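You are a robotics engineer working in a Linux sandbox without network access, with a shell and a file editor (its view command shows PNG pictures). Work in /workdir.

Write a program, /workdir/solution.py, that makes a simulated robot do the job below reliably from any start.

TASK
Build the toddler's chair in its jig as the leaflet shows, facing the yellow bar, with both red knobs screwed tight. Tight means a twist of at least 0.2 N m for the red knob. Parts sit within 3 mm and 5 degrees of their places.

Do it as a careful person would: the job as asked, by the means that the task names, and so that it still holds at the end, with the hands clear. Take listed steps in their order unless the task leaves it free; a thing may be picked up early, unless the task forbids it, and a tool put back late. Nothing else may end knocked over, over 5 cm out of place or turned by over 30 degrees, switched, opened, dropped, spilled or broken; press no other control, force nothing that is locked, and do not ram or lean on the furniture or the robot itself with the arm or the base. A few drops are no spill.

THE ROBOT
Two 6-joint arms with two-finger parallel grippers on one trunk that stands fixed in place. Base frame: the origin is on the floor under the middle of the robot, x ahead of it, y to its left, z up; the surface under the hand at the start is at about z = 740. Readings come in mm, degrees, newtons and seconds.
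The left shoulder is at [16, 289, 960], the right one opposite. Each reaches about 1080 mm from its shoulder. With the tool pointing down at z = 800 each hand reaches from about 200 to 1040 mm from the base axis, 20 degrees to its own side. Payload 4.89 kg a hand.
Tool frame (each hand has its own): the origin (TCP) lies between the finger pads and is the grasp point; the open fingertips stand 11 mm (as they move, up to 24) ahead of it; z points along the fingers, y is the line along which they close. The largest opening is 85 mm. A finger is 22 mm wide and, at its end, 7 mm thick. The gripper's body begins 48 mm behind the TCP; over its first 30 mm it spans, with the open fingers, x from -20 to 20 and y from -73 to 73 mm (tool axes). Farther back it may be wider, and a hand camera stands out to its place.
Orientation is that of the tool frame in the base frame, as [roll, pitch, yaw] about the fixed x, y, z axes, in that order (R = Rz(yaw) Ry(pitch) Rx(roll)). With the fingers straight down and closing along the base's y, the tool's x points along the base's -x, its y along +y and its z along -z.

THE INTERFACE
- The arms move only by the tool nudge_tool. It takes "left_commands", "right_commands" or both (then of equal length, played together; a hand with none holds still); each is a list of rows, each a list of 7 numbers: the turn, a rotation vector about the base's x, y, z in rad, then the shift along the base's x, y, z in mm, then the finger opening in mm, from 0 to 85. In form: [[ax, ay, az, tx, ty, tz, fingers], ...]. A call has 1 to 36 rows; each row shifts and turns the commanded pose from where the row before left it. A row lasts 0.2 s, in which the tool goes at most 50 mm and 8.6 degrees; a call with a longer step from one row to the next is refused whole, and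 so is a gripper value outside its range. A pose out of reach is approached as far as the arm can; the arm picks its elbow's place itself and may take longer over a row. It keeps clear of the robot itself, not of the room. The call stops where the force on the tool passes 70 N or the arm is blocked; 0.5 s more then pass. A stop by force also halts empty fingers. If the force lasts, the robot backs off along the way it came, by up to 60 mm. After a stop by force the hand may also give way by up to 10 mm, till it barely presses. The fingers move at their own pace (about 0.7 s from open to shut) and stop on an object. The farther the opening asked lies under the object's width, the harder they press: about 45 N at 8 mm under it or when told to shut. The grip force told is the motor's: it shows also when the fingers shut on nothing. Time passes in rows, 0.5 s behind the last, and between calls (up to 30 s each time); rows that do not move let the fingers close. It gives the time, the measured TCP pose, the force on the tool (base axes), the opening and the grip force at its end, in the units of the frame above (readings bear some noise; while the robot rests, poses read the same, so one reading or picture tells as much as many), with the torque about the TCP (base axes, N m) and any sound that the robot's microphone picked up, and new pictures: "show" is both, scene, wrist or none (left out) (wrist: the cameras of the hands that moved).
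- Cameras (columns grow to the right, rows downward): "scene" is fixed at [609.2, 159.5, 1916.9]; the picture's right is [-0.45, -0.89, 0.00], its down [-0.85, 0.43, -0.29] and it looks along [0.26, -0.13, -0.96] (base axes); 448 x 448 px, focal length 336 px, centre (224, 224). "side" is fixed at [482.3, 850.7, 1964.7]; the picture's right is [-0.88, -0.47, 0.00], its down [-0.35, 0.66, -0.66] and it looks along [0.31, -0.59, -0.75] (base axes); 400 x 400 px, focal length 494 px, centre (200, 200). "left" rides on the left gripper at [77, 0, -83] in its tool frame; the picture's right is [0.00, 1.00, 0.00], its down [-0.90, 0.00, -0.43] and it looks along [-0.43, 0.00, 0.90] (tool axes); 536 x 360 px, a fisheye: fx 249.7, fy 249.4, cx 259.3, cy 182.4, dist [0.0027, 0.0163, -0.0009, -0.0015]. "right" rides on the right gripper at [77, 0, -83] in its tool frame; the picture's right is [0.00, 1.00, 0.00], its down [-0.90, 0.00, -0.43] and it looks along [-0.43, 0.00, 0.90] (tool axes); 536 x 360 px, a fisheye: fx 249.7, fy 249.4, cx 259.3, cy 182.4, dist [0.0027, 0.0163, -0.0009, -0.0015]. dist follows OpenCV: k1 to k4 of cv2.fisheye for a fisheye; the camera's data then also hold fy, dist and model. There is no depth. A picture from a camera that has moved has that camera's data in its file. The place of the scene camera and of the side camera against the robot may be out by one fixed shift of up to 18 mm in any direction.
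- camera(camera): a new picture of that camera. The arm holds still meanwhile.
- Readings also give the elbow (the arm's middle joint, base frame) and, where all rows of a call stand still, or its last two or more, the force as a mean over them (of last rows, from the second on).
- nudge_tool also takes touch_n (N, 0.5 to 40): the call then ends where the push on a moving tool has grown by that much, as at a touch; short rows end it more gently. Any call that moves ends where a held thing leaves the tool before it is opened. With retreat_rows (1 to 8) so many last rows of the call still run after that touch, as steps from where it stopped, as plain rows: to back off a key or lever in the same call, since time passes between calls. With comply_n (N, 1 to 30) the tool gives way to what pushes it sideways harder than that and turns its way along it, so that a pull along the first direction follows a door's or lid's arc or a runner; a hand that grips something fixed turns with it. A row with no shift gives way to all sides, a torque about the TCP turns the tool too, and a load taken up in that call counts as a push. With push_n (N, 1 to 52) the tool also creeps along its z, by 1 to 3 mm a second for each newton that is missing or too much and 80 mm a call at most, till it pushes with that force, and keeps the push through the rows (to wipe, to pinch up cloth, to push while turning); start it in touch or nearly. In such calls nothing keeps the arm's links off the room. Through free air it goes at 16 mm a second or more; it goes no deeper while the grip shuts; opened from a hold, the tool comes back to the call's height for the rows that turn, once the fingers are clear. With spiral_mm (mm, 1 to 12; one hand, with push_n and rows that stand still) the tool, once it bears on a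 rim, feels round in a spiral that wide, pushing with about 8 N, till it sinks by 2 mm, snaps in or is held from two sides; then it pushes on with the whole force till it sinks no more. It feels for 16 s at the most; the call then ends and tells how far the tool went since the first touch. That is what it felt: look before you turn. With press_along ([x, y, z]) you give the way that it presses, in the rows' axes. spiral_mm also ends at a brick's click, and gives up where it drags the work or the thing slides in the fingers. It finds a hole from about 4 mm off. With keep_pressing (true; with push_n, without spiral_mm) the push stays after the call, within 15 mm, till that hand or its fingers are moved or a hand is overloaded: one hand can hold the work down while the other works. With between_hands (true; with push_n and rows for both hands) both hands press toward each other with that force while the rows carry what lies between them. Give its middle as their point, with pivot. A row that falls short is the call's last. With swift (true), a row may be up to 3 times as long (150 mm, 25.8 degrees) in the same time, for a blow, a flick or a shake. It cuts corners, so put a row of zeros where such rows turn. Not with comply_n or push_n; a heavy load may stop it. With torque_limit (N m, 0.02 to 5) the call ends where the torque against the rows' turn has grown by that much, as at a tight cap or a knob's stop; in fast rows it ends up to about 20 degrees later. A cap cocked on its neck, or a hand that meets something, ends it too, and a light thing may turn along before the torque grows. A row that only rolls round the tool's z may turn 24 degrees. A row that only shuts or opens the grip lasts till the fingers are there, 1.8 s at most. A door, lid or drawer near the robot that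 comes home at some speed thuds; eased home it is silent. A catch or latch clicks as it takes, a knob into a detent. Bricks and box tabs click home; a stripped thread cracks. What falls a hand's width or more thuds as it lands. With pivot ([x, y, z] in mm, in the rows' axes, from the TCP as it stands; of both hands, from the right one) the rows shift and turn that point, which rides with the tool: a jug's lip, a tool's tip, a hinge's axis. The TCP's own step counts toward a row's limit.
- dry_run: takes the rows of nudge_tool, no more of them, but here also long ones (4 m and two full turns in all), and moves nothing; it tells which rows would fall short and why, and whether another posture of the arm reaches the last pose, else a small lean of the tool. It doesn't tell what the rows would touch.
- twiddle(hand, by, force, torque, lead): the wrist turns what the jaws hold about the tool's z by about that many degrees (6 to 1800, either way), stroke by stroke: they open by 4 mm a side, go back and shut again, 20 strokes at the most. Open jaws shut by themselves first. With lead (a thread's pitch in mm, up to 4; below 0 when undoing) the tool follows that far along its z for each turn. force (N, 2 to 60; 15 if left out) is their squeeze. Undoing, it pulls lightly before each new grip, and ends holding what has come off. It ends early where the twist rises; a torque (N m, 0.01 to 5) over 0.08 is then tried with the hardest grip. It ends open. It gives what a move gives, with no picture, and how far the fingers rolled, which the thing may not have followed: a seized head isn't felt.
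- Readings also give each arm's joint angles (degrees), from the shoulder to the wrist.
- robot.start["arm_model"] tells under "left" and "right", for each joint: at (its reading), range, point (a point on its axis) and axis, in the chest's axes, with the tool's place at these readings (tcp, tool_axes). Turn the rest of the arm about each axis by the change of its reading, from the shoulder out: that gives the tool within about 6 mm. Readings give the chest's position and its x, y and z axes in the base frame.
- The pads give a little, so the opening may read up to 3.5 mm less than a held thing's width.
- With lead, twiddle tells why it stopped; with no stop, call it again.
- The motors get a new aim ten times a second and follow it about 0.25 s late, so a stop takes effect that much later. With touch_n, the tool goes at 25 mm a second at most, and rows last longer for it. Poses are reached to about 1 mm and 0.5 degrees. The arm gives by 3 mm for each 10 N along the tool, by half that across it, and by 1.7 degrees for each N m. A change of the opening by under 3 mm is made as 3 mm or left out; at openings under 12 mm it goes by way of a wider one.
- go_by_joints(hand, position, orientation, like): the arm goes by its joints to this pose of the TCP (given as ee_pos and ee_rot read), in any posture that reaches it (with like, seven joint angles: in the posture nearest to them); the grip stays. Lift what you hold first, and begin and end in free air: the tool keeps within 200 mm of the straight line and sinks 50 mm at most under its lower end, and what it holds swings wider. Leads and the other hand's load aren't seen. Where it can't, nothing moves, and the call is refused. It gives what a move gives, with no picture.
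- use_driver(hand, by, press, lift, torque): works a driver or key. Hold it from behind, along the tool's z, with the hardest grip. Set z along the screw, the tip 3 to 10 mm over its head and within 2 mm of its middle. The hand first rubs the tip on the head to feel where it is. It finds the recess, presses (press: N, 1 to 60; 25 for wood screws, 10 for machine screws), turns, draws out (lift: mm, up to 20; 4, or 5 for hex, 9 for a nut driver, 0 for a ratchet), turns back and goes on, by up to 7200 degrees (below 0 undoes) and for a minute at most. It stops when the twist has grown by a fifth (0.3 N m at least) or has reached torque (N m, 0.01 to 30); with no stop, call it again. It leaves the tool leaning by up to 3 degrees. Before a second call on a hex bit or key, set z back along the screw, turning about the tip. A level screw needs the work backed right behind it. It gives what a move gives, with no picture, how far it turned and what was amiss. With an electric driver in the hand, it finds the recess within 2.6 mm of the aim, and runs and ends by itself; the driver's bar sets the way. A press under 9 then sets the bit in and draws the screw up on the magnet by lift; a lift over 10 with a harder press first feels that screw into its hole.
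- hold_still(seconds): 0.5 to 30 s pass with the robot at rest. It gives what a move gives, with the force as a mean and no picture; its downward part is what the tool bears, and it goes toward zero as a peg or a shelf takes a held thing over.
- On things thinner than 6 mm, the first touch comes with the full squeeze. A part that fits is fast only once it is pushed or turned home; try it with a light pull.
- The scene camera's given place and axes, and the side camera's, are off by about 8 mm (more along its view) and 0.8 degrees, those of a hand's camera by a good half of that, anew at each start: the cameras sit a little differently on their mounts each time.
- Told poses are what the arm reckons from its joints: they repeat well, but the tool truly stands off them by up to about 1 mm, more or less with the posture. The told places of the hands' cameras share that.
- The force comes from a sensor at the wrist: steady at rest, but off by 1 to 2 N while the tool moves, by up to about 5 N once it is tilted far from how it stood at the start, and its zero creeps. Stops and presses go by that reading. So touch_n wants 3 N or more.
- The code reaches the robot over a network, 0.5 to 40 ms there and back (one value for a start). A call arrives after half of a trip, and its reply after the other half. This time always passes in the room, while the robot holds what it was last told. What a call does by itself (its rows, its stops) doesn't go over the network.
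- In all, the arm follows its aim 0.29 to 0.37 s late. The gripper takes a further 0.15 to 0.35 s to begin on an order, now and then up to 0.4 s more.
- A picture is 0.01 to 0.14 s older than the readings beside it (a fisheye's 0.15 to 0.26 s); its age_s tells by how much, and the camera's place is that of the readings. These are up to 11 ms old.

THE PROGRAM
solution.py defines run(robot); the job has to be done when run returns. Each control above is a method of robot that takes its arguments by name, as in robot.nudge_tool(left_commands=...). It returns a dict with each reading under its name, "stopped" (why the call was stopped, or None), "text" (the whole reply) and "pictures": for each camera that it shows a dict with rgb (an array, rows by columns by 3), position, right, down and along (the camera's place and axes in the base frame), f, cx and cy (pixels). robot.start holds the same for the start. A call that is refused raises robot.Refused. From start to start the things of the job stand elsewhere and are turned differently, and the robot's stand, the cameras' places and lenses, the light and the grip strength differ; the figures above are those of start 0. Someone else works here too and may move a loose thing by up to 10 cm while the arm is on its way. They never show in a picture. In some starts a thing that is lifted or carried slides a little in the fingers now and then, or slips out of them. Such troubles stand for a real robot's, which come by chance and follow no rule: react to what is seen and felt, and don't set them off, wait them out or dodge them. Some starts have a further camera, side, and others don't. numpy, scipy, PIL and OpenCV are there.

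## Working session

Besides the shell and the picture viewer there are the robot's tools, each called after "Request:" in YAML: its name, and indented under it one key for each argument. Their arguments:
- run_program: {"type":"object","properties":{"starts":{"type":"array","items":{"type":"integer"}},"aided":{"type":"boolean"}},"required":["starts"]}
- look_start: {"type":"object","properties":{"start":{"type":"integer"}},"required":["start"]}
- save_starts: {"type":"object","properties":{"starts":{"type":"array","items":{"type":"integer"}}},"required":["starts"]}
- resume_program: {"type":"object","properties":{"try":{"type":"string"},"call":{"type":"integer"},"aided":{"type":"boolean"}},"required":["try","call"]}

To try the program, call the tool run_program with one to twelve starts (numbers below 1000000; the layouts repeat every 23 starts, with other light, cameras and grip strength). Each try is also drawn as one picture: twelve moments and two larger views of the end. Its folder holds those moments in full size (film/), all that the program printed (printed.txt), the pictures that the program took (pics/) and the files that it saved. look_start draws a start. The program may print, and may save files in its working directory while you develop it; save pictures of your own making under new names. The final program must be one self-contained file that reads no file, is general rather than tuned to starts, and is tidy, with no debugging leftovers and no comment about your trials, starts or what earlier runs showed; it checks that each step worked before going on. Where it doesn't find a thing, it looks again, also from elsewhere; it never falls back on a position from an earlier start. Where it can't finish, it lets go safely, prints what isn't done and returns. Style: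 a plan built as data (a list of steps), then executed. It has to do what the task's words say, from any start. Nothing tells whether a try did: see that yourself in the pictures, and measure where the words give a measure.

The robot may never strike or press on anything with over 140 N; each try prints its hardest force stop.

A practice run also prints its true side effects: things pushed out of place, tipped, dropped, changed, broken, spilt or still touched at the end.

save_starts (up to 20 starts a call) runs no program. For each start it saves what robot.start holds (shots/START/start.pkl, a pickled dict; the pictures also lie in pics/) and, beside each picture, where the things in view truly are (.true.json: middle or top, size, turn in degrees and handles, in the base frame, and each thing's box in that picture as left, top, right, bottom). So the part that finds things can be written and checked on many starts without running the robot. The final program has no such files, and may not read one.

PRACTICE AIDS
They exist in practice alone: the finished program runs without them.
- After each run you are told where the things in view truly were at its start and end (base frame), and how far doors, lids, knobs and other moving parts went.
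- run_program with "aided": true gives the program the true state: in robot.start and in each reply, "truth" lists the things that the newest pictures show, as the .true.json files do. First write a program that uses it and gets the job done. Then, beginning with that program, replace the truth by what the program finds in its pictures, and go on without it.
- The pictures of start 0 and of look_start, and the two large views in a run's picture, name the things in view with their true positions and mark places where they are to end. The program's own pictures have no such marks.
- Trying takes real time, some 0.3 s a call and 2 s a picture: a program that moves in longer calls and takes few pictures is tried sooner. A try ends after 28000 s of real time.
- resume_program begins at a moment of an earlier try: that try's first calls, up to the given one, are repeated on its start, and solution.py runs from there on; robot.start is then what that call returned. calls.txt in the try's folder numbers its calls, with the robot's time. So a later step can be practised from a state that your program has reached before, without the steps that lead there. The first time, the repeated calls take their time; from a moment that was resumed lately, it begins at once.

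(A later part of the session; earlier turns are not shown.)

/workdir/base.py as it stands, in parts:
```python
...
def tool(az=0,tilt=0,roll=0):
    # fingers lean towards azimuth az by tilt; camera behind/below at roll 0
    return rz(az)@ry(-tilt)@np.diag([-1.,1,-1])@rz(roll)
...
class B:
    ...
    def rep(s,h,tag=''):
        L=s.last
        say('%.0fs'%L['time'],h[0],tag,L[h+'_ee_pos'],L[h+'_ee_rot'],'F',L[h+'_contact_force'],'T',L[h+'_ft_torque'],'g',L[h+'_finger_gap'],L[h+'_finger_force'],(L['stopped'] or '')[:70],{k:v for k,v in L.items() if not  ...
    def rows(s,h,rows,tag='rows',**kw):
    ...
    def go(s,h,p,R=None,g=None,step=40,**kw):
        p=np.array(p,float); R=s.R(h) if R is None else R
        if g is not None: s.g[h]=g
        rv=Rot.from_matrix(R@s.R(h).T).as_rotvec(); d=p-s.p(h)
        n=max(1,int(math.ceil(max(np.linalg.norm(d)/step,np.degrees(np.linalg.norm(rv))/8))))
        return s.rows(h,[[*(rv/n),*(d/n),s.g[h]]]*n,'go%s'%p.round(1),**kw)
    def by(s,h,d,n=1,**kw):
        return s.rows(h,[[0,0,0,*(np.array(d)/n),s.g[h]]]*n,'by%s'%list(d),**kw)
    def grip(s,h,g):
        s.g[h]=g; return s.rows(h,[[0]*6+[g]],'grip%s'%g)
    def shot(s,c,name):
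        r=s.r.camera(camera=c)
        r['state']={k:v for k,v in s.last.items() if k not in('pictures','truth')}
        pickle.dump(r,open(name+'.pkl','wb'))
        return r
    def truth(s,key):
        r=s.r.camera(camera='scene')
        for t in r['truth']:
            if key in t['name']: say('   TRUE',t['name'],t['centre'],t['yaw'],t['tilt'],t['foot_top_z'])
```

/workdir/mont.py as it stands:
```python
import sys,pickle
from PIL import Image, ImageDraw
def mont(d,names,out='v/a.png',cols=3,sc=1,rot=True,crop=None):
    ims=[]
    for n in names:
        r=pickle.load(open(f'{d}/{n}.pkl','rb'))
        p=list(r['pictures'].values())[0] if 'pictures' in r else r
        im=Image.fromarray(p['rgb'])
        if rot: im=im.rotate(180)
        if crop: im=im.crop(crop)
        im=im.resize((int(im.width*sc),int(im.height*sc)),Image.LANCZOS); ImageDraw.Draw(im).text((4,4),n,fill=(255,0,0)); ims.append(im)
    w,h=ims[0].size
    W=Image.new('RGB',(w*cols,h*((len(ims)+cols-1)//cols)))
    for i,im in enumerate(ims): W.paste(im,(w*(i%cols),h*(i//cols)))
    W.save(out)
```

```bash
cd /workdir && cat runs/011_start0/log.txt | cut -c1-220; python -c "
from mont import mont
mont('runs/011_start0',['t0','t1','t1l','t2','t3','p0','p1','p2','p3'],cols=3)"
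```

```text
276s r go[ 620. -260. 1000.] [620.2, -259.7, 999.8] [179.8, 45.4, -110.0] F [0.3, 2.2, 0.1] T [-0.22, 0.03, -0.05] g 56.4 0.0  
277s r go[ 700. -215.  930.] [700.8, -214.8, 929.6] [-179.9, 54.5, -109.8] F [0.1, 2.8, 0.0] T [-0.22, -0.03, -0.08] g 56.4 0.0  
281s l go[6.967e+02 4.000e-01 9.360e+02] [696.8, 0.1, 936.5] [90.0, 0.0, 89.7] F [-1.0, 0.9, -2.7] T [0.03, 1.01, -0.08] g 15.9 45.1  
   TRUE bored chair seat [810.0, -1.0, 935.0] -90.0 1 [926.0, 945.0]
282s l go[6.967e+02 4.000e-01 9.100e+02] [696.7, 0.4, 910.2] [90.0, 0.1, 89.7] F [-0.4, 1.2, -3.0] T [0.02, 0.96, -0.09] g 15.9 45.0  
   TRUE bored chair seat [810.0, 0.0, 909.0] -90.0 1 [899.0, 919.0]
284s l by[0, 0, -3] [696.7, 0.4, 907.4] [90.0, 0.0, 89.7] F [-0.3, 1.3, -2.8] T [0.01, 0.97, -0.1] g 15.9 44.8  
   TRUE bored chair seat [810.0, 0.0, 906.0] -90.0 1 [896.0, 916.0]
285s l by[0, 0, -3] [697.1, 0.5, 904.3] [90.0, 0.0, 89.7] F [-0.6, 1.1, -3.0] T [0.02, 0.94, -0.07] g 15.9 45.1  
   TRUE bored chair seat [810.0, 0.0, 903.0] -90.0 1 [893.0, 913.0]
286s l by[0, 0, -3] [697.2, 0.6, 901.6] [90.0, 0.0, 89.7] F [0.0, 0.6, -2.9] T [0.01, 0.95, 0.04] g 15.9 44.9  
   TRUE bored chair seat [810.0, 0.0, 900.0] -90.0 1 [891.0, 910.0]
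287s l by[0, 0, -3] [697.3, 0.8, 898.9] [90.0, 0.0, 89.7] F [-0.7, 0.8, -2.5] T [0.02, 0.98, -0.02] g 15.9 45.1  
   TRUE bored chair seat [810.0, 0.0, 898.0] -90.0 1 [888.0, 907.0]
288s l by[0, 0, -3] [696.4, 1.2, 894.9] [90.0, 0.1, 89.7] F [0.0, 0.4, -2.4] T [0.01, 1.0, 0.01] g 15.9 45.0  
   TRUE bored chair seat [810.0, 0.0, 894.0] -90.0 1 [884.0, 903.0]
289s l by[0, 0, -3] [697.1, 1.0, 892.3] [90.0, 0.0, 89.7] F [-0.3, 0.9, -2.7] T [0.01, 0.96, -0.07] g 15.9 45.3  
   TRUE bored chair seat [810.0, 1.0, 891.0] -90.0 1 [881.0, 901.0]
290s l by[0, 0, -3] [696.9, 1.0, 889.8] [89.8, 0.0, 89.7] F [-0.1, 1.4, -2.6] T [0.01, 0.94, -0.12] g 15.9 45.2  
   TRUE bored chair seat [810.0, 0.0, 889.0] -90.0 1 [879.0, 898.0]
291s l by[0, 0, -3] [696.7, 0.9, 889.8] [89.8, 0.1, 89.7] F [0.1, 0.9, -2.5] T [0.02, 0.96, -0.05] g 15.9 44.5  {'hardest press of base, trunk or arm so far': '31 N'}
   TRUE bored chair seat [810.0, 0.0, 889.0] -90.0 1 [879.0, 898.0]
292s l by[0, 0, 0] [696.7, 0.9, 889.7] [89.8, 0.1, 89.7] F [-0.3, 1.1, -2.9] T [0.03, 0.96, -0.08] g 15.9 44.7  {'hardest press of base, trunk or arm so far': '35 N'}
294s l grip34 [696.2, 0.8, 888.5] [89.9, 0.6, 89.7] F [-0.4, 1.2, 2.6] T [0.02, 0.34, -0.09] g 34.0 0.0  {'hardest press of base, trunk or arm so far': '36 N'}
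   TRUE bored chair seat [810.0, 0.0, 888.0] -90.0 0 [880.0, 896.0]
296s l by[-60, 0, 0] [636.6, 1.2, 887.3] [90.0, 0.5, 89.7] F [-0.2, 0.9, 2.9] T [0.04, 0.38, -0.08] g 34.0 0.0  {'hardest press of base, trunk or arm so far': '36 N'}
   TRUE bored chair seat [810.0, 0.0, 888.0] -90.0 0 [880.0, 896.0]
   TRUE turned chair leg [870.0, 85.0, 821.0] -66.0 0 [746.0, 896.0]
   TRUE turned chair leg [870.0, -85.0, 821.0] -65.0 0 [746.0, 896.0]
   TRUE turned chair leg [730.0, 85.0, 821.0] -65.0 0 [746.0, 896.0]
   TRUE turned chair leg [730.0, -85.0, 821.0] -65.0 0 [746.0, 896.0]
299s l go[ 600.  250. 1000.] [599.9, 249.0, 999.5] [179.7, 44.8, 179.5] F [-0.8, 0.4, 1.4] T [-0.04, 0.05, 0.0] g 34.0 0.1  {'hardest press of base, trunk or arm so far': '36 N'}
301s r go[ 700. -168.  960.] [699.5, -167.1, 960.6] [179.5, 60.0, 179.9] F [-1.1, -0.4, 0.8] T [0.09, -0.01, 0.02] g 44.4 0.1  {'hardest press of base, trunk or arm so far': '36 N'}
303s r go[ 850. -168.  880.] [849.4, -170.0, 882.3] [179.4, 59.8, 179.4] F [-3.8, -4.9, 7.2] T [0.5, 0.28, 0.34] g 44.4 0.1  {'hardest press of base, trunk or arm so far': '36 N'}
304s r go[ 909. -168.  851.] [850.5, -170.2, 881.4] [179.1, 59.8, 179.5] F [-1.4, -2.5, 1.7] T [0.13, 0.07, 0.13] g 44.4 0.0 stopped in row 2 (right hand): the force on the tool changed by as muc {'hardest press of base,
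306s r grip8 [849.4, -168.4, 881.3] [179.9, 59.9, 179.8] F [-2.0, -1.1, 4.5] T [0.26, 0.2, 0.11] g 8.4 0.1  {'hardest press of base, trunk or arm so far': '36 N'}
   TRUE square back post [916.0, -168.0, 852.0] -90.0 0 [747.0, 958.0]
   TRUE square back post [916.0, -234.0, 852.0] -90.0 0 [747.0, 958.0]
308s r by[0, 0, 40] [849.5, -167.9, 919.4] [-179.4, 60.0, -179.8] F [-1.5, 0.2, 1.0] T [0.05, -0.01, -0.04] g 8.4 0.1  {'hardest press of base, trunk or arm so far': '36 N'}
310s r by[0, 0, 140] [849.7, -168.8, 1059.5] [-179.4, 60.0, -179.8] F [-1.2, -0.3, 0.7] T [0.07, -0.01, 0.01] g 8.4 0.1  {'hardest press of base, trunk or arm so far': '36 N'}
   TRUE square back post [916.0, -168.0, 852.0] -90.0 0 [747.0, 958.0]
   TRUE square back post [916.0, -234.0, 852.0] -90.0 0 [747.0, 958.0]
311s r go[ 894.  -96. 1030.] [894.3, -95.1, 1030.1] [-179.3, 60.0, -179.7] F [-1.9, 0.1, 1.3] T [0.06, 0.0, -0.01] g 8.4 0.0  {'hardest press of base, trunk or arm so far': '36 N'}
312s r go[ 894.  -96. 1006.] [894.1, -96.1, 1006.2] [-179.4, 60.1, -179.8] F [-1.1, 0.3, 1.2] T [0.04, 0.05, -0.03] g 8.4 0.1  {'hardest press of base, trunk or arm so far': '36 N'}
   TRUE square back post [916.0, -168.0, 852.0] -90.0 0 [747.0, 958.0]
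   TRUE square back post [916.0, -234.0, 852.0] -90.0 0 [747.0, 958.0]
316s r by[0, 0, -26] [893.6, -95.9, 980.5] [-179.4, 60.1, -179.8] F [-1.2, -0.2, 1.4] T [0.08, 0.08, 0.04] g 8.4 0.1  {'hardest press of base, trunk or arm so far': '36 N'}
   TRUE square back post [916.0, -168.0, 852.0] -90.0 0 [747.0, 958.0]
   TRUE square back post [916.0, -234.0, 852.0] -90.0 0 [747.0, 958.0]
317s r by[0, 0, 0] [893.6, -95.9, 980.6] [-179.4, 60.1, -179.8] F [-0.9, -0.2, 1.4] T [0.08, 0.1, 0.03] g 8.4 0.0  {'hardest press of base, trunk or arm so far': '36 N'}
318s r grip40 [893.6, -95.9, 980.6] [-179.4, 60.1, -179.8] F [-1.3, 0.0, 1.0] T [0.07, 0.03, 0.01] g 40.4 0.0  {'hardest press of base, trunk or arm so far': '36 N'}
   TRUE square back post [916.0, -168.0, 852.0] -90.0 0 [747.0, 958.0]
   TRUE square back post [916.0, -234.0, 852.0] -90.0 0 [747.0, 958.0]
320s r by[-52, 0, 30] [841.8, -96.2, 1009.7] [-179.4, 60.1, -179.8] F [-0.8, -0.2, 1.5] T [0.09, 0.11, 0.01] g 40.4 0.0  {'hardest press of base, trunk or arm so far': '36 N'}
   TRUE square back post [916.0, -168.0, 852.0] -90.0 0 [747.0, 958.0]
   TRUE square back post [916.0, -234.0, 852.0] -90.0 0 [747.0, 958.0]
```

View /workdir/v/a.png

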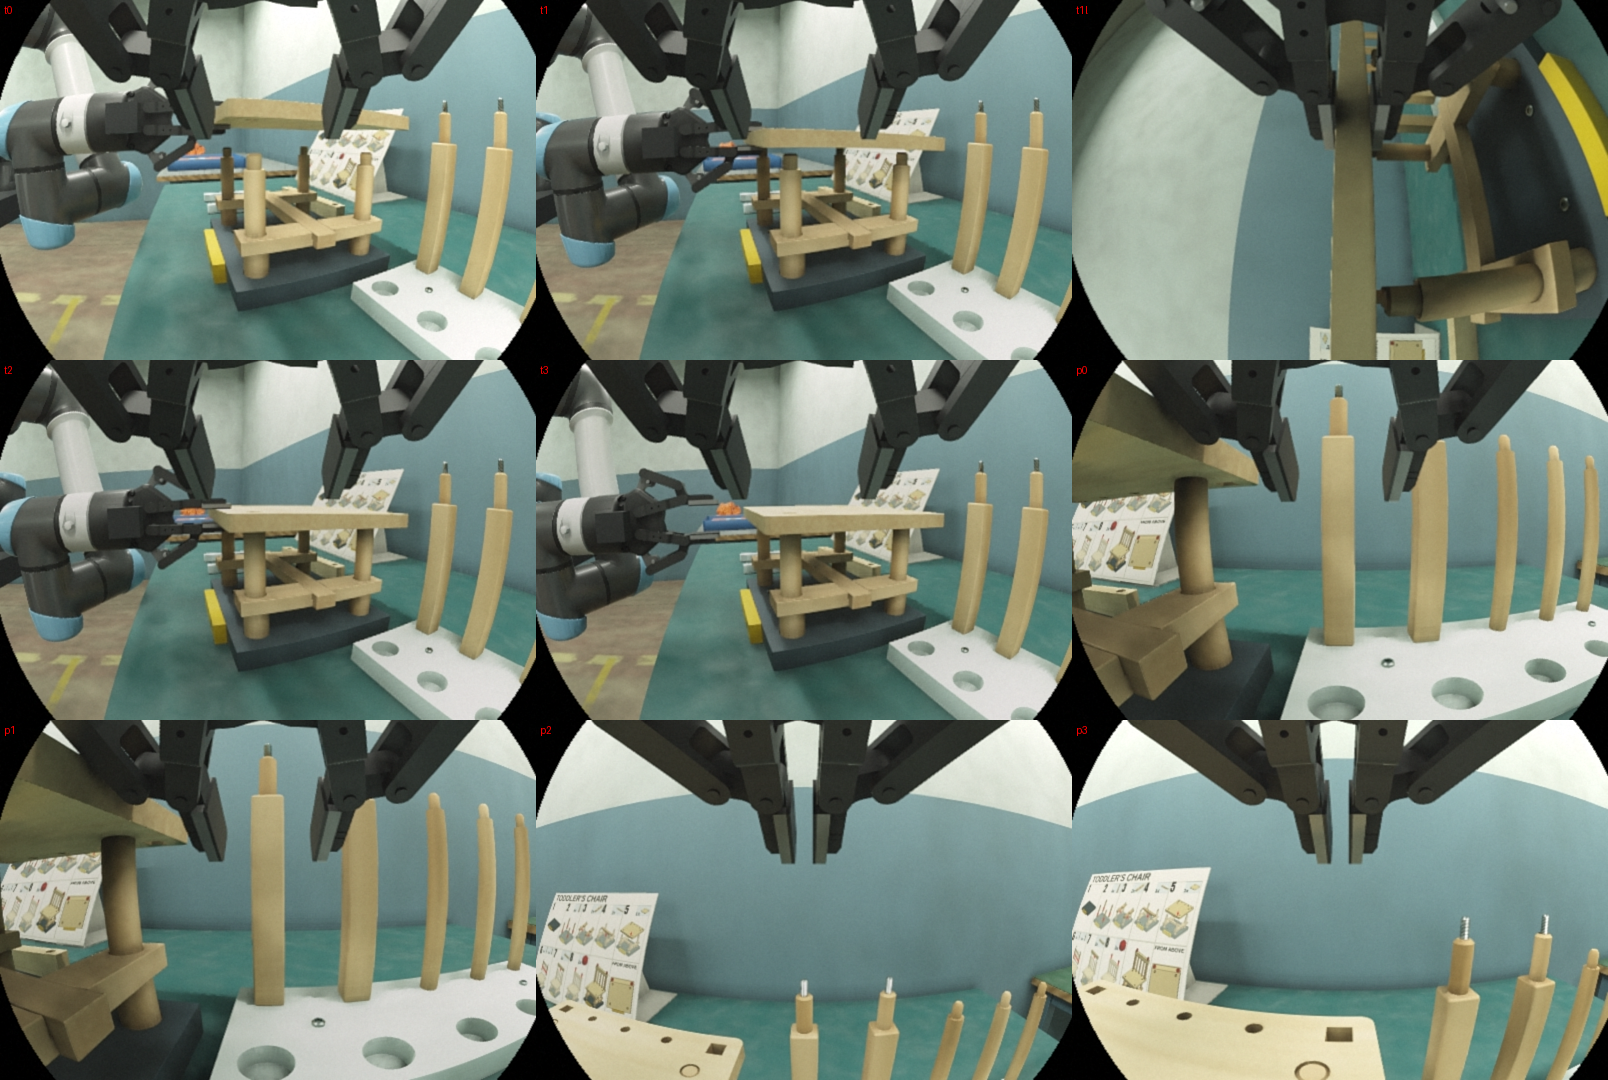

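```bash
cd /workdir && awk '$2>295 && $2<302' runs/011_start0/calls.txt; cat base.py > solution.py && cat >> solution.py <<'EOF'
def run(robot):
    b=B(robot); h='right'; b.g[h]=36; b.g['left']=34
    T=50; z=tool(0,T)[:,2]
    for y0,y1,kind,zg,wid in((-429,48,'spindle',860,17),(-367,0,'spindle',860,17),(-305,-48,'spindle',860,17),(-234,96,'post',892,22),(-168,-96,'post',896,22)):
        c=np.array([916,y0,zg]); p=c-6*z
        b.go(h,[800,y0,1010],tool(0,T),wid+14)
        b.go(h,p-50*z); b.shot(h,f'p0_{y0}')
        b.go(h,p,step=10,touch_n=5); b.grip(h,wid-12)
        b.by(h,[0,0,40],8); b.by(h,[0,0,140],6)
        q=np.array([901,y1,zg-747+896])-6*z
        b.go(h,q+[-40,0,35]); b.go(h,q+[0,0,6],step=10); b.shot(h,f'p1_{y0}'); b.truth(kind)
        b.by(h,[0,0,-24],12,touch_n=8); b.by(h,[0,0,0],3); b.shot(h,f'p2_{y0}')
        b.grip(h,wid+12); b.by(h,-60*z,6); b.shot(h,f'p3_{y0}'); b.truth(kind)
        b.go(h,[800,y1,1030])
EOF
```

```text
220 295.5 s nudge_tool
221 295.6 s camera
222 295.6 s camera
223 295.6 s camera
224 298.9 s nudge_tool
225 301.4 s nudge_tool
```

Request:
resume_program:
  try: "011_start0"
  call: 224
  aided: true

```text
start 0: the program ran to its end; ended at 423 s after 95 calls; force stops 0; side effects: none; picture: runs/012_start0/film.png
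truly, at the start (base frame, mm): turned chair leg middle [844.0, -168.0, 823.0], turned -90.0 degrees; turned chair leg middle [844.0, -234.0, 823.0], turned -90.0 degrees; turned chair leg middle [844.0, -300.0, 823.0], turned -90.0 degrees; turned chair leg middle [844.0, -366.0, 823.0], turned -90.0 degrees; bored side stretcher middle [659.0, -227.0, 748.0], turned -60.0 degrees; bored side stretcher middle [662.0, -388.0, 748.0], turned -20.0 degrees; notched cross stretcher middle [1027.0, 189.0, 748.0], turned -75.0 degrees; bored chair seat middle [790.0, 290.0, 770.0], turned -90.0 degrees; square back post middle [916.0, -168.0, 852.0], turned -90.0 degrees; square back post middle [916.0, -234.0, 852.0], turned -90.0 degrees; round back spindle middle [916.0, -305.0, 837.0], turned -90.0 degrees; round back spindle middle [916.0, -367.0, 837.0], turned -90.0 degrees; round back spindle middle [916.0, -429.0, 837.0], turned -90.0 degrees; thick top rail middle [944.0, 200.0, 757.0], turned -83.0 degrees; red knob middle [828.0, -443.0, 774.0], turned -89.0 degrees; red knob middle [784.0, -432.0, 774.0], turned -90.0 degrees
truly, at the end (base frame, mm): turned chair leg middle [870.0, 85.0, 821.0], turned -65.0 degrees; turned chair leg middle [870.0, -85.0, 821.0], turned -65.0 degrees; turned chair leg middle [730.0, 85.0, 821.0], turned -65.0 degrees; turned chair leg middle [730.0, -85.0, 821.0], turned -64.0 degrees; bored side stretcher middle [800.0, -85.0, 804.0], turned 0.0 degrees; bored side stretcher middle [800.0, 85.0, 804.0], turned 0.0 degrees; notched cross stretcher middle [800.0, 0.0, 804.0], turned -90.0 degrees; bored chair seat middle [810.0, 0.0, 888.0], turned -90.0 degrees; square back post middle [901.0, -96.0, 986.0], turned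 -90.0 degrees; square back post middle [901.0, 96.0, 986.0], turned -90.0 degrees; round back spindle middle [901.0, -48.0, 971.0], turned -91.0 degrees; round back spindle middle [901.0, 0.0, 971.0], turned -92.0 degrees; round back spindle middle [901.0, 48.0, 971.0], turned -89.0 degrees; thick top rail middle [944.0, 200.0, 757.0], turned -83.0 degrees; red knob middle [828.0, -443.0, 774.0], turned -89.0 degrees; red knob middle [784.0, -432.0, 774.0], turned -90.0 degrees
```

```bash
cd /workdir && cat runs/012_start0/log.txt | sed 's/{.hardest.*//' | grep -v 'TRUE.*916' | cut -c1-180; python -c "
from mont import mont
mont('runs/012_start0',['p0_-429','p1_-429','p2_-429','p1_-305','p3_-305','p0_-168','p1_-168','p2_-168','p3_-168'],cols=3)"
```

```text
302s r go[ 800. -429. 1010.] [800.1, -428.3, 1010.1] [179.6, 50.0, 179.8] F [-0.8, -0.6, 0.5] T [0.1, -0.02, 0.05] g 31.2 0.2  
303s r go[ 873.1 -429.   896. ] [873.8, -428.9, 895.9] [179.7, 49.9, 179.9] F [-1.0, -0.5, 1.0] T [0.1, -0.01, 0.05] g 31.2 0.0  
306s r go[ 911.4 -429.   863.9] [910.6, -428.7, 864.0] [179.7, 49.9, 179.9] F [-1.1, -0.5, 0.4] T [0.07, -0.08, 0.04] g 31.2 0.1  
307s r grip5 [910.6, -428.6, 864.0] [179.7, 50.0, 179.9] F [-1.4, -0.5, 1.2] T [0.09, -0.03, 0.06] g 17.6 45.1  
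309s r by[0, 0, 40] [911.1, -428.8, 903.4] [179.7, 49.9, 179.9] F [-1.0, -0.6, 0.3] T [0.11, -0.04, 0.04] g 17.6 45.4  
311s r by[0, 0, 140] [910.7, -428.9, 1043.6] [179.7, 49.9, 179.9] F [-1.2, -0.4, 0.3] T [0.08, -0.06, 0.02] g 17.6 44.6  
314s r go[ 856.4   48.  1047.9] [856.7, 47.3, 1048.2] [179.7, 50.0, 179.9] F [-1.4, -1.1, 0.5] T [0.15, -0.06, 0.1] g 17.6 44.3  
316s r go[ 896.4   48.  1018.9] [896.9, 47.9, 1018.7] [179.7, 49.9, 179.9] F [-1.2, -0.5, 0.5] T [0.09, -0.06, 0.05] g 17.6 44.8  
   TRUE round back spindle [902.0, 48.0, 991.0] -90.0 0 [902.0, 1081.0]
319s r by[0, 0, -24] [895.7, 47.8, 998.0] [179.6, 50.1, 179.8] F [-1.5, -0.5, 5.9] T [0.1, 0.02, 0.05] g 17.6 45.0  
320s r by[0, 0, 0] [895.7, 47.8, 998.0] [179.6, 50.1, 179.8] F [-1.2, -0.4, 5.9] T [0.09, 0.04, 0.03] g 17.6 45.0  
322s r grip29 [895.6, 47.8, 998.0] [179.6, 50.1, 179.8] F [-1.4, -0.3, 1.3] T [0.08, -0.01, 0.03] g 29.6 0.0  
324s r by[np.float64(-45.96266658713868), np.float64(-0.0), np.float64(38.56725658119235)] [850.6, 47.7, 1033.8] [179.6, 50.2, 179.8] F [-0.6, -0.1, 0.9] T [0.06, 0.02, 0.0] g 29.6
   TRUE round back spindle [901.0, 48.0, 971.0] -90.0 0 [881.0, 1061.0]
325s r go[ 800.   48. 1030.] [799.5, 47.9, 1030.0] [179.5, 50.2, 179.7] F [-0.7, 0.0, 0.3] T [0.07, -0.04, 0.0] g 29.6 0.0  
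328s r go[ 800. -367. 1010.] [799.3, -367.0, 1009.3] [-179.8, 50.1, -179.6] F [-0.9, -0.7, 0.3] T [0.1, -0.06, 0.05] g 29.6 0.0  
329s r go[ 873.1 -367.   896. ] [873.6, -366.8, 896.4] [-179.8, 49.8, 179.9] F [-1.5, -0.1, 1.3] T [0.06, -0.02, 0.01] g 29.6 0.0  
332s r go[ 911.4 -367.   863.9] [911.7, -366.6, 863.8] [-179.8, 49.8, 179.9] F [-1.3, -0.2, 0.8] T [0.07, -0.05, 0.02] g 29.6 0.1  
333s r grip5 [911.8, -366.7, 863.6] [-179.8, 49.8, 179.9] F [-1.5, -0.5, 1.0] T [0.09, -0.06, 0.05] g 17.6 44.3  
336s r by[0, 0, 40] [911.5, -366.5, 903.9] [-179.8, 49.8, 179.9] F [-1.4, -0.4, 0.4] T [0.08, -0.07, 0.03] g 17.6 44.8  
337s r by[0, 0, 140] [911.3, -366.3, 1044.3] [-179.8, 49.8, 179.9] F [-1.1, -0.8, 0.3] T [0.12, -0.05, 0.06] g 17.6 44.9  
340s r go[ 856.4    0.  1047.9] [856.4, -0.1, 1047.9] [-179.6, 49.8, -179.8] F [-1.5, -0.3, 0.2] T [0.09, -0.11, 0.04] g 17.6 45.3  
342s r go[ 896.4    0.  1018.9] [896.3, -0.6, 1018.6] [-179.6, 49.8, -179.7] F [-1.2, -0.5, 0.6] T [0.09, -0.03, 0.04] g 17.6 44.7  
   TRUE round back spindle [901.0, -1.0, 992.0] -90.0 0 [902.0, 1082.0]
   TRUE round back spindle [901.0, 48.0, 971.0] -90.0 0 [881.0, 1061.0]
345s r by[0, 0, -24] [896.1, -0.1, 997.4] [-179.9, 50.0, -179.9] F [-1.1, 0.0, 5.1] T [0.15, -0.06, 0.05] g 17.6 44.6  
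346s r by[0, 0, 0] [896.1, -0.1, 997.4] [-179.8, 50.0, -179.9] F [-0.9, 0.2, 5.7] T [0.14, 0.02, 0.03] g 17.6 44.7  
348s r grip29 [896.2, 0.0, 997.4] [-179.7, 49.9, -179.8] F [-1.1, -0.3, 1.0] T [0.08, 0.0, 0.04] g 29.6 0.1  
350s r by[np.float64(-45.96266658713868), np.float64(-0.0), np.float64(38.56725658119235)] [850.7, -0.6, 1033.1] [-179.7, 49.9, -179.9] F [-1.2, -0.3, 0.1] T [0.09, -0.11, 0.01] g 
   TRUE round back spindle [901.0, 0.0, 971.0] -90.0 0 [881.0, 1061.0]
   TRUE round back spindle [901.0, 48.0, 971.0] -90.0 0 [881.0, 1061.0]
351s r go[ 800.    0. 1030.] [800.0, -0.3, 1029.6] [-179.8, 50.0, -179.8] F [-0.6, -0.4, 0.9] T [0.09, 0.03, 0.04] g 29.6 0.0  
353s r go[ 800. -305. 1010.] [799.6, -305.2, 1010.8] [-179.8, 49.9, -179.8] F [-1.1, -0.1, 0.4] T [0.05, -0.06, -0.01] g 29.6 0.0  
355s r go[ 873.1 -305.   896. ] [873.1, -304.2, 896.8] [-179.7, 49.8, -179.8] F [-1.5, -0.1, 1.1] T [0.06, -0.04, 0.01] g 29.6 0.2  
357s r go[ 911.4 -305.   863.9] [911.9, -305.3, 863.5] [-179.7, 49.9, -179.8] F [-1.5, -0.3, 0.6] T [0.06, -0.07, 0.03] g 29.6 0.0  
359s r grip5 [911.9, -305.2, 863.5] [-179.7, 49.9, -179.8] F [-1.5, 0.0, 1.0] T [0.03, -0.05, -0.01] g 17.6 44.7  
361s r by[0, 0, 40] [911.9, -305.3, 903.1] [-179.7, 49.9, -179.8] F [-0.9, -0.2, -0.2] T [0.07, -0.09, -0.01] g 17.6 44.8  
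363s r by[0, 0, 140] [911.8, -305.0, 1042.7] [-179.7, 49.8, -179.8] F [-1.5, -0.5, 0.6] T [0.08, -0.05, 0.03] g 17.6 44.8  
365s r go[ 856.4  -48.  1047.9] [856.4, -48.4, 1048.1] [-179.7, 49.9, -179.8] F [-1.2, -0.6, 0.5] T [0.1, -0.05, 0.07] g 17.6 45.6  
366s r go[ 896.4  -48.  1018.9] [896.5, -47.7, 1019.1] [-179.7, 49.9, -179.8] F [-0.9, -0.5, 0.9] T [0.09, 0.03, 0.04] g 17.6 44.6  
   TRUE round back spindle [901.0, -48.0, 992.0] -90.0 0 [902.0, 1082.0]
   TRUE round back spindle [901.0, 0.0, 971.0] -90.0 0 [881.0, 1061.0]
   TRUE round back spindle [901.0, 48.0, 971.0] -90.0 0 [881.0, 1061.0]
370s r by[0, 0, -24] [896.4, -48.1, 997.8] [-179.7, 50.0, -179.9] F [-1.3, -0.3, 6.3] T [0.04, -0.03, 0.01] g 17.6 45.0  
371s r by[0, 0, 0] [896.4, -48.0, 997.8] [-179.7, 50.1, -179.9] F [-0.9, -0.3, 6.0] T [0.05, -0.02, 0.03] g 17.6 45.3  
372s r grip29 [896.5, -48.1, 997.8] [-179.7, 49.9, -179.8] F [-1.0, -0.3, 0.9] T [0.08, -0.01, 0.03] g 29.6 0.1  
374s r by[np.float64(-45.96266658713868), np.float64(-0.0), np.float64(38.56725658119235)] [850.3, -48.2, 1033.3] [-179.7, 50.0, -179.8] F [-0.9, 0.1, 0.8] T [0.04, 0.0, -0.03] g 2
   TRUE round back spindle [901.0, -48.0, 971.0] -90.0 0 [881.0, 1061.0]
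   TRUE round back spindle [901.0, 0.0, 971.0] -90.0 0 [881.0, 1061.0]
   TRUE round back spindle [901.0, 48.0, 971.0] -90.0 0 [881.0, 1061.0]
375s r go[ 800.  -48. 1030.] [799.8, -48.1, 1030.2] [-179.8, 50.0, -179.9] F [-1.0, -0.3, 0.8] T [0.09, -0.01, 0.02] g 29.6 0.0  
377s r go[ 800. -234. 1010.] [799.6, -234.2, 1009.9] [179.9, 49.8, 180.0] F [-0.9, 0.1, 1.2] T [0.04, 0.05, -0.02] g 36.4 0.0  
378s r go[ 873.1 -234.   928. ] [873.7, -233.2, 927.7] [-179.9, 49.6, 180.0] F [-1.5, -0.3, 0.9] T [0.06, -0.06, 0.03] g 36.4 0.1  
381s r go[ 911.4 -234.   895.9] [910.8, -234.4, 896.1] [-180.0, 49.7, 180.0] F [-0.9, -0.3, 0.9] T [0.08, 0.01, 0.03] g 36.4 0.1  
382s r grip10 [910.8, -234.5, 895.9] [-179.9, 49.7, 180.0] F [-1.3, -0.4, 0.9] T [0.06, -0.03, 0.03] g 22.0 44.8  
385s r by[0, 0, 40] [910.9, -234.5, 936.2] [-180.0, 49.7, 180.0] F [-1.7, -0.5, -0.4] T [0.1, -0.15, 0.03] g 22.0 44.7  
386s r by[0, 0, 140] [911.3, -234.5, 1076.1] [-179.9, 49.6, 180.0] F [-1.1, -0.4, 0.4] T [0.08, -0.02, 0.02] g 22.0 45.1  
389s r go[ 856.4   96.  1079.9] [855.7, 96.6, 1079.5] [-179.9, 49.7, -180.0] F [-1.2, -1.1, 0.4] T [0.15, -0.02, 0.11] g 22.0 44.8  
390s r go[ 896.4   96.  1050.9] [896.2, 95.5, 1051.3] [180.0, 49.7, -180.0] F [-1.8, -0.3, 0.0] T [0.07, -0.12, 0.02] g 22.0 44.7  
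   TRUE square back post [902.0, 95.0, 1007.0] -90.0 0 [902.0, 1113.0]
394s r by[0, 0, -24] [895.8, 95.6, 1029.9] [180.0, 49.8, 179.9] F [-1.7, -0.6, 4.8] T [0.08, -0.03, 0.08] g 22.0 44.5  
395s r by[0, 0, 0] [895.8, 95.6, 1029.8] [180.0, 49.8, 179.9] F [-1.8, -0.6, 4.9] T [0.08, -0.03, 0.09] g 22.0 44.5  
397s r grip34 [895.8, 95.6, 1029.8] [180.0, 49.8, -180.0] F [-1.2, -0.5, 0.8] T [0.1, -0.03, 0.06] g 33.5 0.0  
398s r by[np.float64(-45.96266658713868), np.float64(-0.0), np.float64(38.56725658119235)] [850.2, 95.4, 1065.3] [180.0, 49.8, -180.0] F [-1.0, -0.4, 0.5] T [0.08, -0.03, 0.02] g 3
   TRUE square back post [901.0, 96.0, 986.0] -90.0 0 [881.0, 1092.0]
400s r go[ 800.   96. 1030.] [800.1, 95.7, 1030.7] [-180.0, 49.9, -180.0] F [-0.8, 0.1, 1.0] T [0.04, 0.02, -0.02] g 33.5 0.0  
402s r go[ 800. -168. 1010.] [800.0, -168.4, 1009.0] [179.9, 49.9, -180.0] F [-1.0, -0.5, 1.4] T [0.1, 0.06, 0.04] g 36.9 0.0  
403s r go[ 873.1 -168.   932. ] [873.2, -168.3, 932.4] [-179.9, 49.8, 180.0] F [-1.2, -0.3, 0.6] T [0.09, -0.05, 0.04] g 36.9 0.0  
406s r go[ 911.4 -168.   899.9] [912.1, -167.5, 900.2] [180.0, 49.9, 180.0] F [-1.8, -1.0, 1.0] T [0.12, -0.05, 0.11] g 36.9 0.1  
407s r grip10 [912.1, -167.5, 900.2] [180.0, 49.9, 179.9] F [-1.4, -0.4, 1.2] T [0.08, -0.04, 0.05] g 22.0 44.7  
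409s r by[0, 0, 40] [911.6, -167.4, 939.5] [180.0, 49.9, 180.0] F [-1.2, -0.4, 0.1] T [0.07, -0.05, 0.01] g 22.0 44.2  
411s r by[0, 0, 140] [911.3, -166.9, 1080.0] [180.0, 49.9, 180.0] F [-1.4, -0.2, 0.4] T [0.06, -0.04, 0.0] g 22.0 44.6  
412s r go[ 856.4  -96.  1083.9] [857.2, -96.2, 1083.0] [180.0, 49.9, 179.9] F [-1.2, -0.5, 0.1] T [0.09, -0.05, 0.04] g 22.0 44.7  
414s r go[ 896.4  -96.  1054.9] [895.9, -96.8, 1055.2] [180.0, 49.9, 180.0] F [-1.5, -0.6, 0.5] T [0.09, -0.04, 0.06] g 22.0 44.9  
   TRUE square back post [900.0, -97.0, 1007.0] -90.0 0 [902.0, 1113.0]
   TRUE square back post [901.0, 96.0, 986.0] -90.0 0 [881.0, 1092.0]
417s r by[0, 0, -24] [895.9, -96.0, 1033.9] [179.9, 50.1, 179.9] F [-0.9, -1.0, 4.7] T [0.15, -0.07, 0.1] g 22.0 44.8  
418s r by[0, 0, 0] [895.8, -96.0, 1034.0] [179.9, 50.1, 179.9] F [-0.9, -0.7, 4.2] T [0.11, -0.09, 0.05] g 22.0 44.7  
420s r grip34 [896.0, -96.0, 1033.9] [180.0, 50.0, 179.9] F [-1.3, -0.9, 0.8] T [0.13, -0.05, 0.1] g 33.5 0.0  
422s r by[np.float64(-45.96266658713868), np.float64(-0.0), np.float64(38.56725658119235)] [849.9, -96.4, 1069.8] [180.0, 50.0, 179.9] F [-1.0, -0.7, 0.8] T [0.11, -0.03, 0.06] g 3
   TRUE square back post [901.0, -96.0, 986.0] -90.0 0 [881.0, 1092.0]
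   TRUE square back post [901.0, 96.0, 986.0] -90.0 0 [881.0, 1092.0]
423s r go[ 800.  -96. 1030.] [800.0, -95.8, 1030.0] [179.9, 50.1, 180.0] F [-0.7, 0.0, 1.5] T [0.05, 0.1, -0.01] g 33.5 0.1  
```

View /workdir/v/a.png

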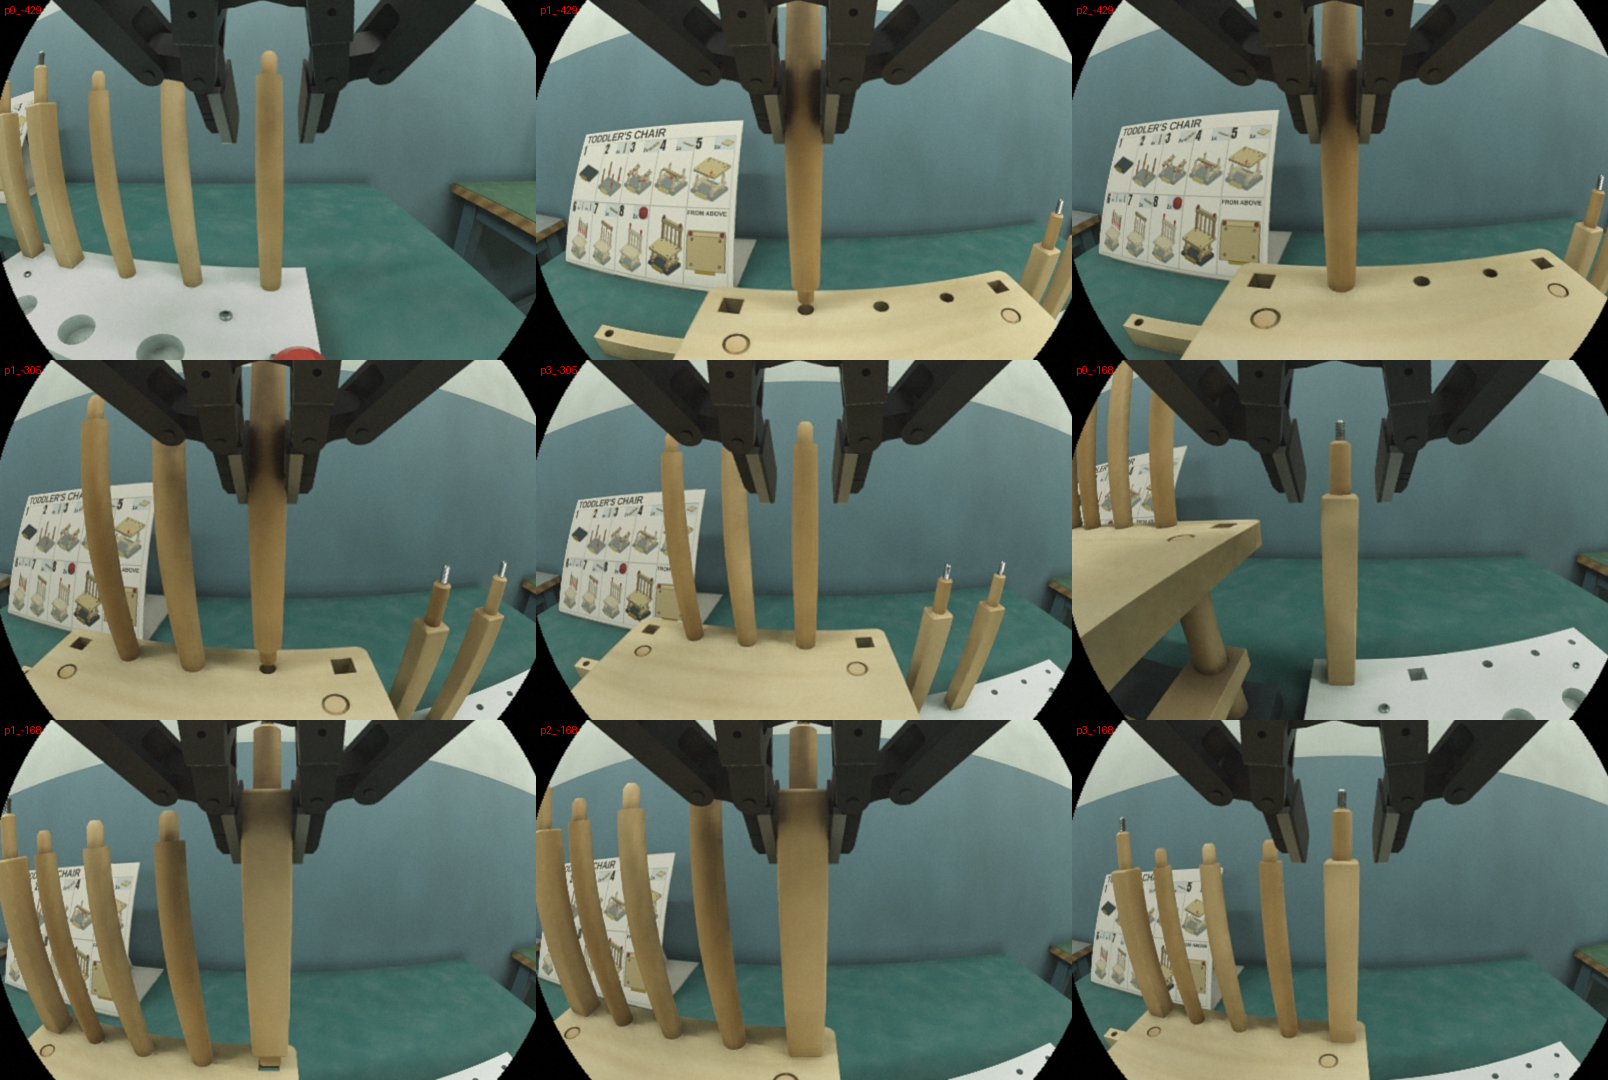

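```bash
cd /workdir && tail -1 runs/012_start0/calls.txt; sed -i "s/'by%s'%list(d)/'by%s'%np.round(d,1)/; s/not k.startswith(('left'/not k.startswith(('hardest','left'/" base.py; cat base.py > solution.py && cat >> solution.py <<'EOF'
def run(robot):
    b=B(robot); h='left'; b.g['right']=60; b.g['left']=34
    b.go('right',[700,-120,1060],tool(30,60)); b.go('right',[760,-60,1070],tool(20,65))
    b.go(h,[800,300,1000],tool(-50,45),46)
    b.go(h,[939.1,260,850],tool(-83,45)); b.shot(h,'r0')
    b.go(h,[939.1,239.7,800],step=10); b.go(h,[939.1,239.7,768],step=10,touch_n=5); b.shot(h,'r1')
    b.grip(h,10); b.by(h,[0,0,60],6); b.truth('rail')
    b.go(h,[900,300,1000]); b.go(h,[900,300,1150],tool(-90,45)); b.go(h,[901,40,1150]); b.go(h,[901,40,1126],step=10)
    b.shot(h,'r2'); b.shot('right','r3'); b.truth('rail')
    for i in range(14):
        b.by(h,[0,0,-4],2,touch_n=10); b.truth('rail')
        if b.last['stopped']: break
    b.by(h,[0,0,0],3); b.shot(h,'r4'); b.shot('right','r5')
    b.grip(h,44); b.by(h,[0,30,50],5); b.shot('right','r6'); b.truth('rail'); b.truth('post'); b.truth('spindle')
    b.go(h,[750,250,1150],tool(-45,45))
EOF
```

```text
319 422.8 s nudge_tool
```

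Request:
resume_program:
  try: "012_start0"
  call: 319
  aided: true

```text
start 0: the program ran to its end; ended at 468 s after 56 calls; force stops 0; side effects: none; picture: runs/013_start0/film.png
truly, at the start (base frame, mm): turned chair leg middle [844.0, -168.0, 823.0], turned -90.0 degrees; turned chair leg middle [844.0, -234.0, 823.0], turned -90.0 degrees; turned chair leg middle [844.0, -300.0, 823.0], turned -90.0 degrees; turned chair leg middle [844.0, -366.0, 823.0], turned -90.0 degrees; bored side stretcher middle [659.0, -227.0, 748.0], turned -60.0 degrees; bored side stretcher middle [662.0, -388.0, 748.0], turned -20.0 degrees; notched cross stretcher middle [1027.0, 189.0, 748.0], turned -75.0 degrees; bored chair seat middle [790.0, 290.0, 770.0], turned -90.0 degrees; square back post middle [916.0, -168.0, 852.0], turned -90.0 degrees; square back post middle [916.0, -234.0, 852.0], turned -90.0 degrees; round back spindle middle [916.0, -305.0, 837.0], turned -90.0 degrees; round back spindle middle [916.0, -367.0, 837.0], turned -90.0 degrees; round back spindle middle [916.0, -429.0, 837.0], turned -90.0 degrees; thick top rail middle [944.0, 200.0, 757.0], turned -83.0 degrees; red knob middle [828.0, -443.0, 774.0], turned -89.0 degrees; red knob middle [784.0, -432.0, 774.0], turned -90.0 degrees
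truly, at the end (base frame, mm): turned chair leg middle [870.0, 85.0, 821.0], turned -65.0 degrees; turned chair leg middle [870.0, -85.0, 821.0], turned -64.0 degrees; turned chair leg middle [730.0, 85.0, 821.0], turned -65.0 degrees; turned chair leg middle [730.0, -85.0, 821.0], turned -64.0 degrees; bored side stretcher middle [800.0, 85.0, 804.0], turned 0.0 degrees; notched cross stretcher middle [800.0, 0.0, 804.0], turned -90.0 degrees; bored chair seat middle [810.0, 0.0, 888.0], turned -90.0 degrees; square back post middle [901.0, -96.0, 986.0], turned -90.0 degrees; square back post middle [901.0, 96.0, 986.0], turned -90.0 degrees; round back spindle middle [901.0, -48.0, 971.0], turned -91.0 degrees; round back spindle middle [901.0, 0.0, 971.0], turned -92.0 degrees; round back spindle middle [901.0, 48.0, 971.0], turned -89.0 degrees; thick top rail middle [901.0, 0.0, 1063.0], turned -90.0 degrees; red knob middle [828.0, -443.0, 774.0], turned -89.0 degrees; red knob middle [784.0, -432.0, 774.0], turned -90.0 degrees
```

```bash
cd /workdir && cat runs/013_start0/log.txt | cut -c1-180; tail -1 runs/013_start0/calls.txt; python -c "
from mont import mont
mont('runs/013_start0',['r0','r1','r2','r3','r4','r5','r6'],cols=3)"
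```

```text
424s r go[ 700. -120. 1060.] [700.0, -119.7, 1060.3] [-179.9, 59.8, -150.3] F [-1.1, 1.8, 0.8] T [-0.13, 0.0, -0.25] g 59.6 0.0  
426s r go[ 760.  -60. 1070.] [760.7, -60.9, 1069.8] [-179.8, 65.0, -159.4] F [-0.8, 1.2, 1.2] T [-0.08, 0.06, -0.19] g 59.6 0.1  
428s l go[ 800.  300. 1000.] [799.3, 300.4, 999.9] [-179.5, 45.2, 130.4] F [-0.2, 0.9, 1.1] T [-0.03, -0.01, -0.03] g 46.0 0.1  
430s l go[939.1 260.  850. ] [939.5, 259.9, 849.8] [179.6, 44.8, 96.6] F [0.6, 0.9, 1.1] T [-0.02, 0.02, -0.04] g 46.0 0.0  
432s l go[939.1 239.7 800. ] [938.7, 239.9, 800.5] [179.5, 44.9, 96.7] F [-0.1, 0.5, 0.9] T [0.01, -0.04, 0.03] g 46.0 0.0  
434s l go[939.1 239.7 768. ] [939.2, 239.3, 767.2] [179.6, 44.9, 96.7] F [-0.4, 1.0, 0.8] T [-0.06, -0.06, 0.06] g 46.0 0.1  
436s l grip10 [939.1, 239.4, 767.3] [179.6, 44.9, 96.8] F [-0.6, 0.4, 2.2] T [0.16, 0.01, 0.07] g 24.0 45.1  
438s l by[ 0  0 60] [939.5, 238.8, 828.0] [179.6, 44.8, 96.7] F [0.2, 0.3, -0.6] T [0.01, -0.01, -0.02] g 24.0 45.1  
   TRUE thick top rail [944.0, 199.0, 818.0] -83.0 0 [801.0, 835.0]
439s l go[ 900.  300. 1000.] [899.7, 300.4, 999.0] [179.9, 45.0, 97.0] F [-0.1, 1.1, -0.8] T [-0.05, -0.06, 0.01] g 24.0 44.7  
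441s l go[ 900.  300. 1150.] [898.6, 299.4, 1140.0] [179.6, 45.1, 90.5] F [0.3, 0.3, -0.7] T [0.03, 0.0, -0.02] g 24.0 45.0  
443s l go[ 901.   40. 1150.] [897.6, 89.4, 1147.2] [179.0, 45.1, 90.2] F [0.1, 0.9, -1.0] T [-0.06, -0.03, 0.0] g 24.0 45.1  
445s l go[ 901.   40. 1126.] [900.3, 40.5, 1125.6] [178.9, 45.0, 90.6] F [0.2, 0.6, -0.7] T [0.0, -0.01, 0.0] g 24.0 44.5  
   TRUE thick top rail [901.0, 1.0, 1115.0] -89.0 0 [1098.0, 1133.0]
446s l by[ 0  0 -4] [900.3, 40.5, 1122.0] [179.1, 45.0, 90.6] F [0.2, 0.7, -0.1] T [0.06, -0.03, 0.03] g 24.0 44.7  
   TRUE thick top rail [901.0, 1.0, 1112.0] -89.0 0 [1094.0, 1129.0]
447s l by[ 0  0 -4] [901.1, 40.1, 1118.4] [179.0, 45.0, 90.7] F [0.3, 0.9, -0.4] T [-0.01, -0.02, 0.0] g 24.0 44.9  
   TRUE thick top rail [901.0, 0.0, 1108.0] -89.0 0 [1091.0, 1125.0]
448s l by[ 0  0 -4] [901.4, 40.9, 1114.5] [178.9, 45.0, 90.6] F [0.3, 0.5, -0.4] T [0.03, -0.02, 0.01] g 24.0 45.0  
   TRUE thick top rail [902.0, 1.0, 1104.0] -89.0 0 [1087.0, 1122.0]
449s l by[ 0  0 -4] [901.6, 40.8, 1110.4] [179.0, 45.0, 90.7] F [0.2, 0.9, -0.2] T [0.01, -0.02, 0.01] g 24.0 44.3  
   TRUE thick top rail [902.0, 1.0, 1100.0] -89.0 0 [1083.0, 1117.0]
450s l by[ 0  0 -4] [901.4, 40.6, 1106.7] [178.9, 45.0, 90.6] F [0.5, 0.2, -0.2] T [0.09, 0.0, -0.02] g 24.0 45.4  
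   TRUE thick top rail [902.0, 1.0, 1096.0] -89.0 0 [1079.0, 1114.0]
451s l by[ 0  0 -4] [901.1, 40.3, 1102.4] [178.9, 45.0, 90.6] F [-0.1, 0.1, -0.5] T [0.05, -0.05, 0.04] g 24.0 44.2  
   TRUE thick top rail [902.0, 1.0, 1092.0] -89.0 0 [1075.0, 1109.0]
452s l by[ 0  0 -4] [901.1, 40.5, 1098.4] [179.0, 45.0, 90.7] F [0.1, 0.5, 0.0] T [0.08, -0.03, 0.02] g 24.0 45.1  
   TRUE thick top rail [901.0, 1.0, 1088.0] -89.0 0 [1071.0, 1106.0]
453s l by[ 0  0 -4] [901.4, 40.1, 1094.6] [178.9, 45.0, 90.6] F [0.6, 0.4, -0.1] T [0.06, 0.03, -0.04] g 24.0 45.1  
   TRUE thick top rail [901.0, 0.0, 1084.0] -89.0 0 [1067.0, 1102.0]
454s l by[ 0  0 -4] [901.4, 40.8, 1090.4] [179.0, 45.0, 90.6] F [0.0, 0.2, -0.2] T [0.08, -0.03, 0.02] g 24.0 44.5  
   TRUE thick top rail [902.0, 1.0, 1080.0] -89.0 0 [1063.0, 1098.0]
456s l by[ 0  0 -4] [901.5, 40.6, 1086.6] [178.9, 45.0, 90.6] F [0.0, -0.1, -0.3] T [0.1, -0.03, 0.02] g 24.0 45.0  
   TRUE thick top rail [902.0, 1.0, 1076.0] -89.0 0 [1059.0, 1094.0]
457s l by[ 0  0 -4] [901.4, 40.5, 1082.7] [179.0, 45.0, 90.6] F [0.2, 0.4, 0.2] T [0.08, -0.03, 0.01] g 24.0 44.8  
   TRUE thick top rail [902.0, 1.0, 1072.0] -89.0 0 [1055.0, 1090.0]
458s l by[ 0  0 -4] [901.4, 40.1, 1078.8] [179.0, 45.2, 90.6] F [0.2, 0.4, 0.1] T [-0.03, 0.02, -0.03] g 24.0 44.6  
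   TRUE thick top rail [902.0, 0.0, 1068.0] -89.0 0 [1051.0, 1086.0]
459s l by[ 0  0 -4] [901.5, 40.7, 1075.1] [179.1, 45.4, 90.6] F [-0.2, 0.2, 1.1] T [-0.18, 0.02, -0.05] g 24.0 45.0  
   TRUE thick top rail [902.0, 1.0, 1065.0] -89.0 1 [1047.0, 1083.0]
460s l by[ 0  0 -4] [901.2, 40.5, 1073.7] [178.8, 45.0, 90.3] F [-0.1, -0.3, 6.0] T [0.05, 0.07, -0.04] g 24.0 44.4  
   TRUE thick top rail [901.0, 1.0, 1063.0] -89.0 1 [1046.0, 1080.0]
461s l by[0 0 0] [901.1, 40.3, 1073.6] [178.8, 45.0, 90.3] F [0.4, -0.2, 6.3] T [0.05, 0.13, -0.09] g 24.0 45.2  
463s l grip44 [901.0, 40.3, 1073.7] [178.8, 44.9, 90.4] F [0.7, 1.1, 0.4] T [-0.09, 0.04, -0.04] g 44.4 0.0  
465s l by[ 0 30 50] [901.5, 70.4, 1119.7] [178.8, 44.9, 90.4] F [0.2, 0.6, 0.7] T [-0.04, -0.03, -0.01] g 44.4 0.1  
   TRUE thick top rail [901.0, 0.0, 1063.0] -90.0 0 [1046.0, 1080.0]
   TRUE square back post [901.0, -96.0, 986.0] -90.0 0 [881.0, 1092.0]
   TRUE square back post [901.0, 96.0, 986.0] -90.0 0 [881.0, 1092.0]
   TRUE round back spindle [901.0, -48.0, 971.0] -91.0 0 [881.0, 1061.0]
   TRUE round back spindle [901.0, 0.0, 971.0] -92.0 0 [881.0, 1061.0]
   TRUE round back spindle [901.0, 48.0, 971.0] -89.0 0 [881.0, 1061.0]
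468s l go[ 750.  250. 1150.] [751.0, 249.6, 1149.2] [-179.7, 45.4, 135.0] F [-0.1, 0.1, 1.5] T [0.06, 0.04, 0.04] g 44.4 0.0  
375 468.0 s nudge_tool
```

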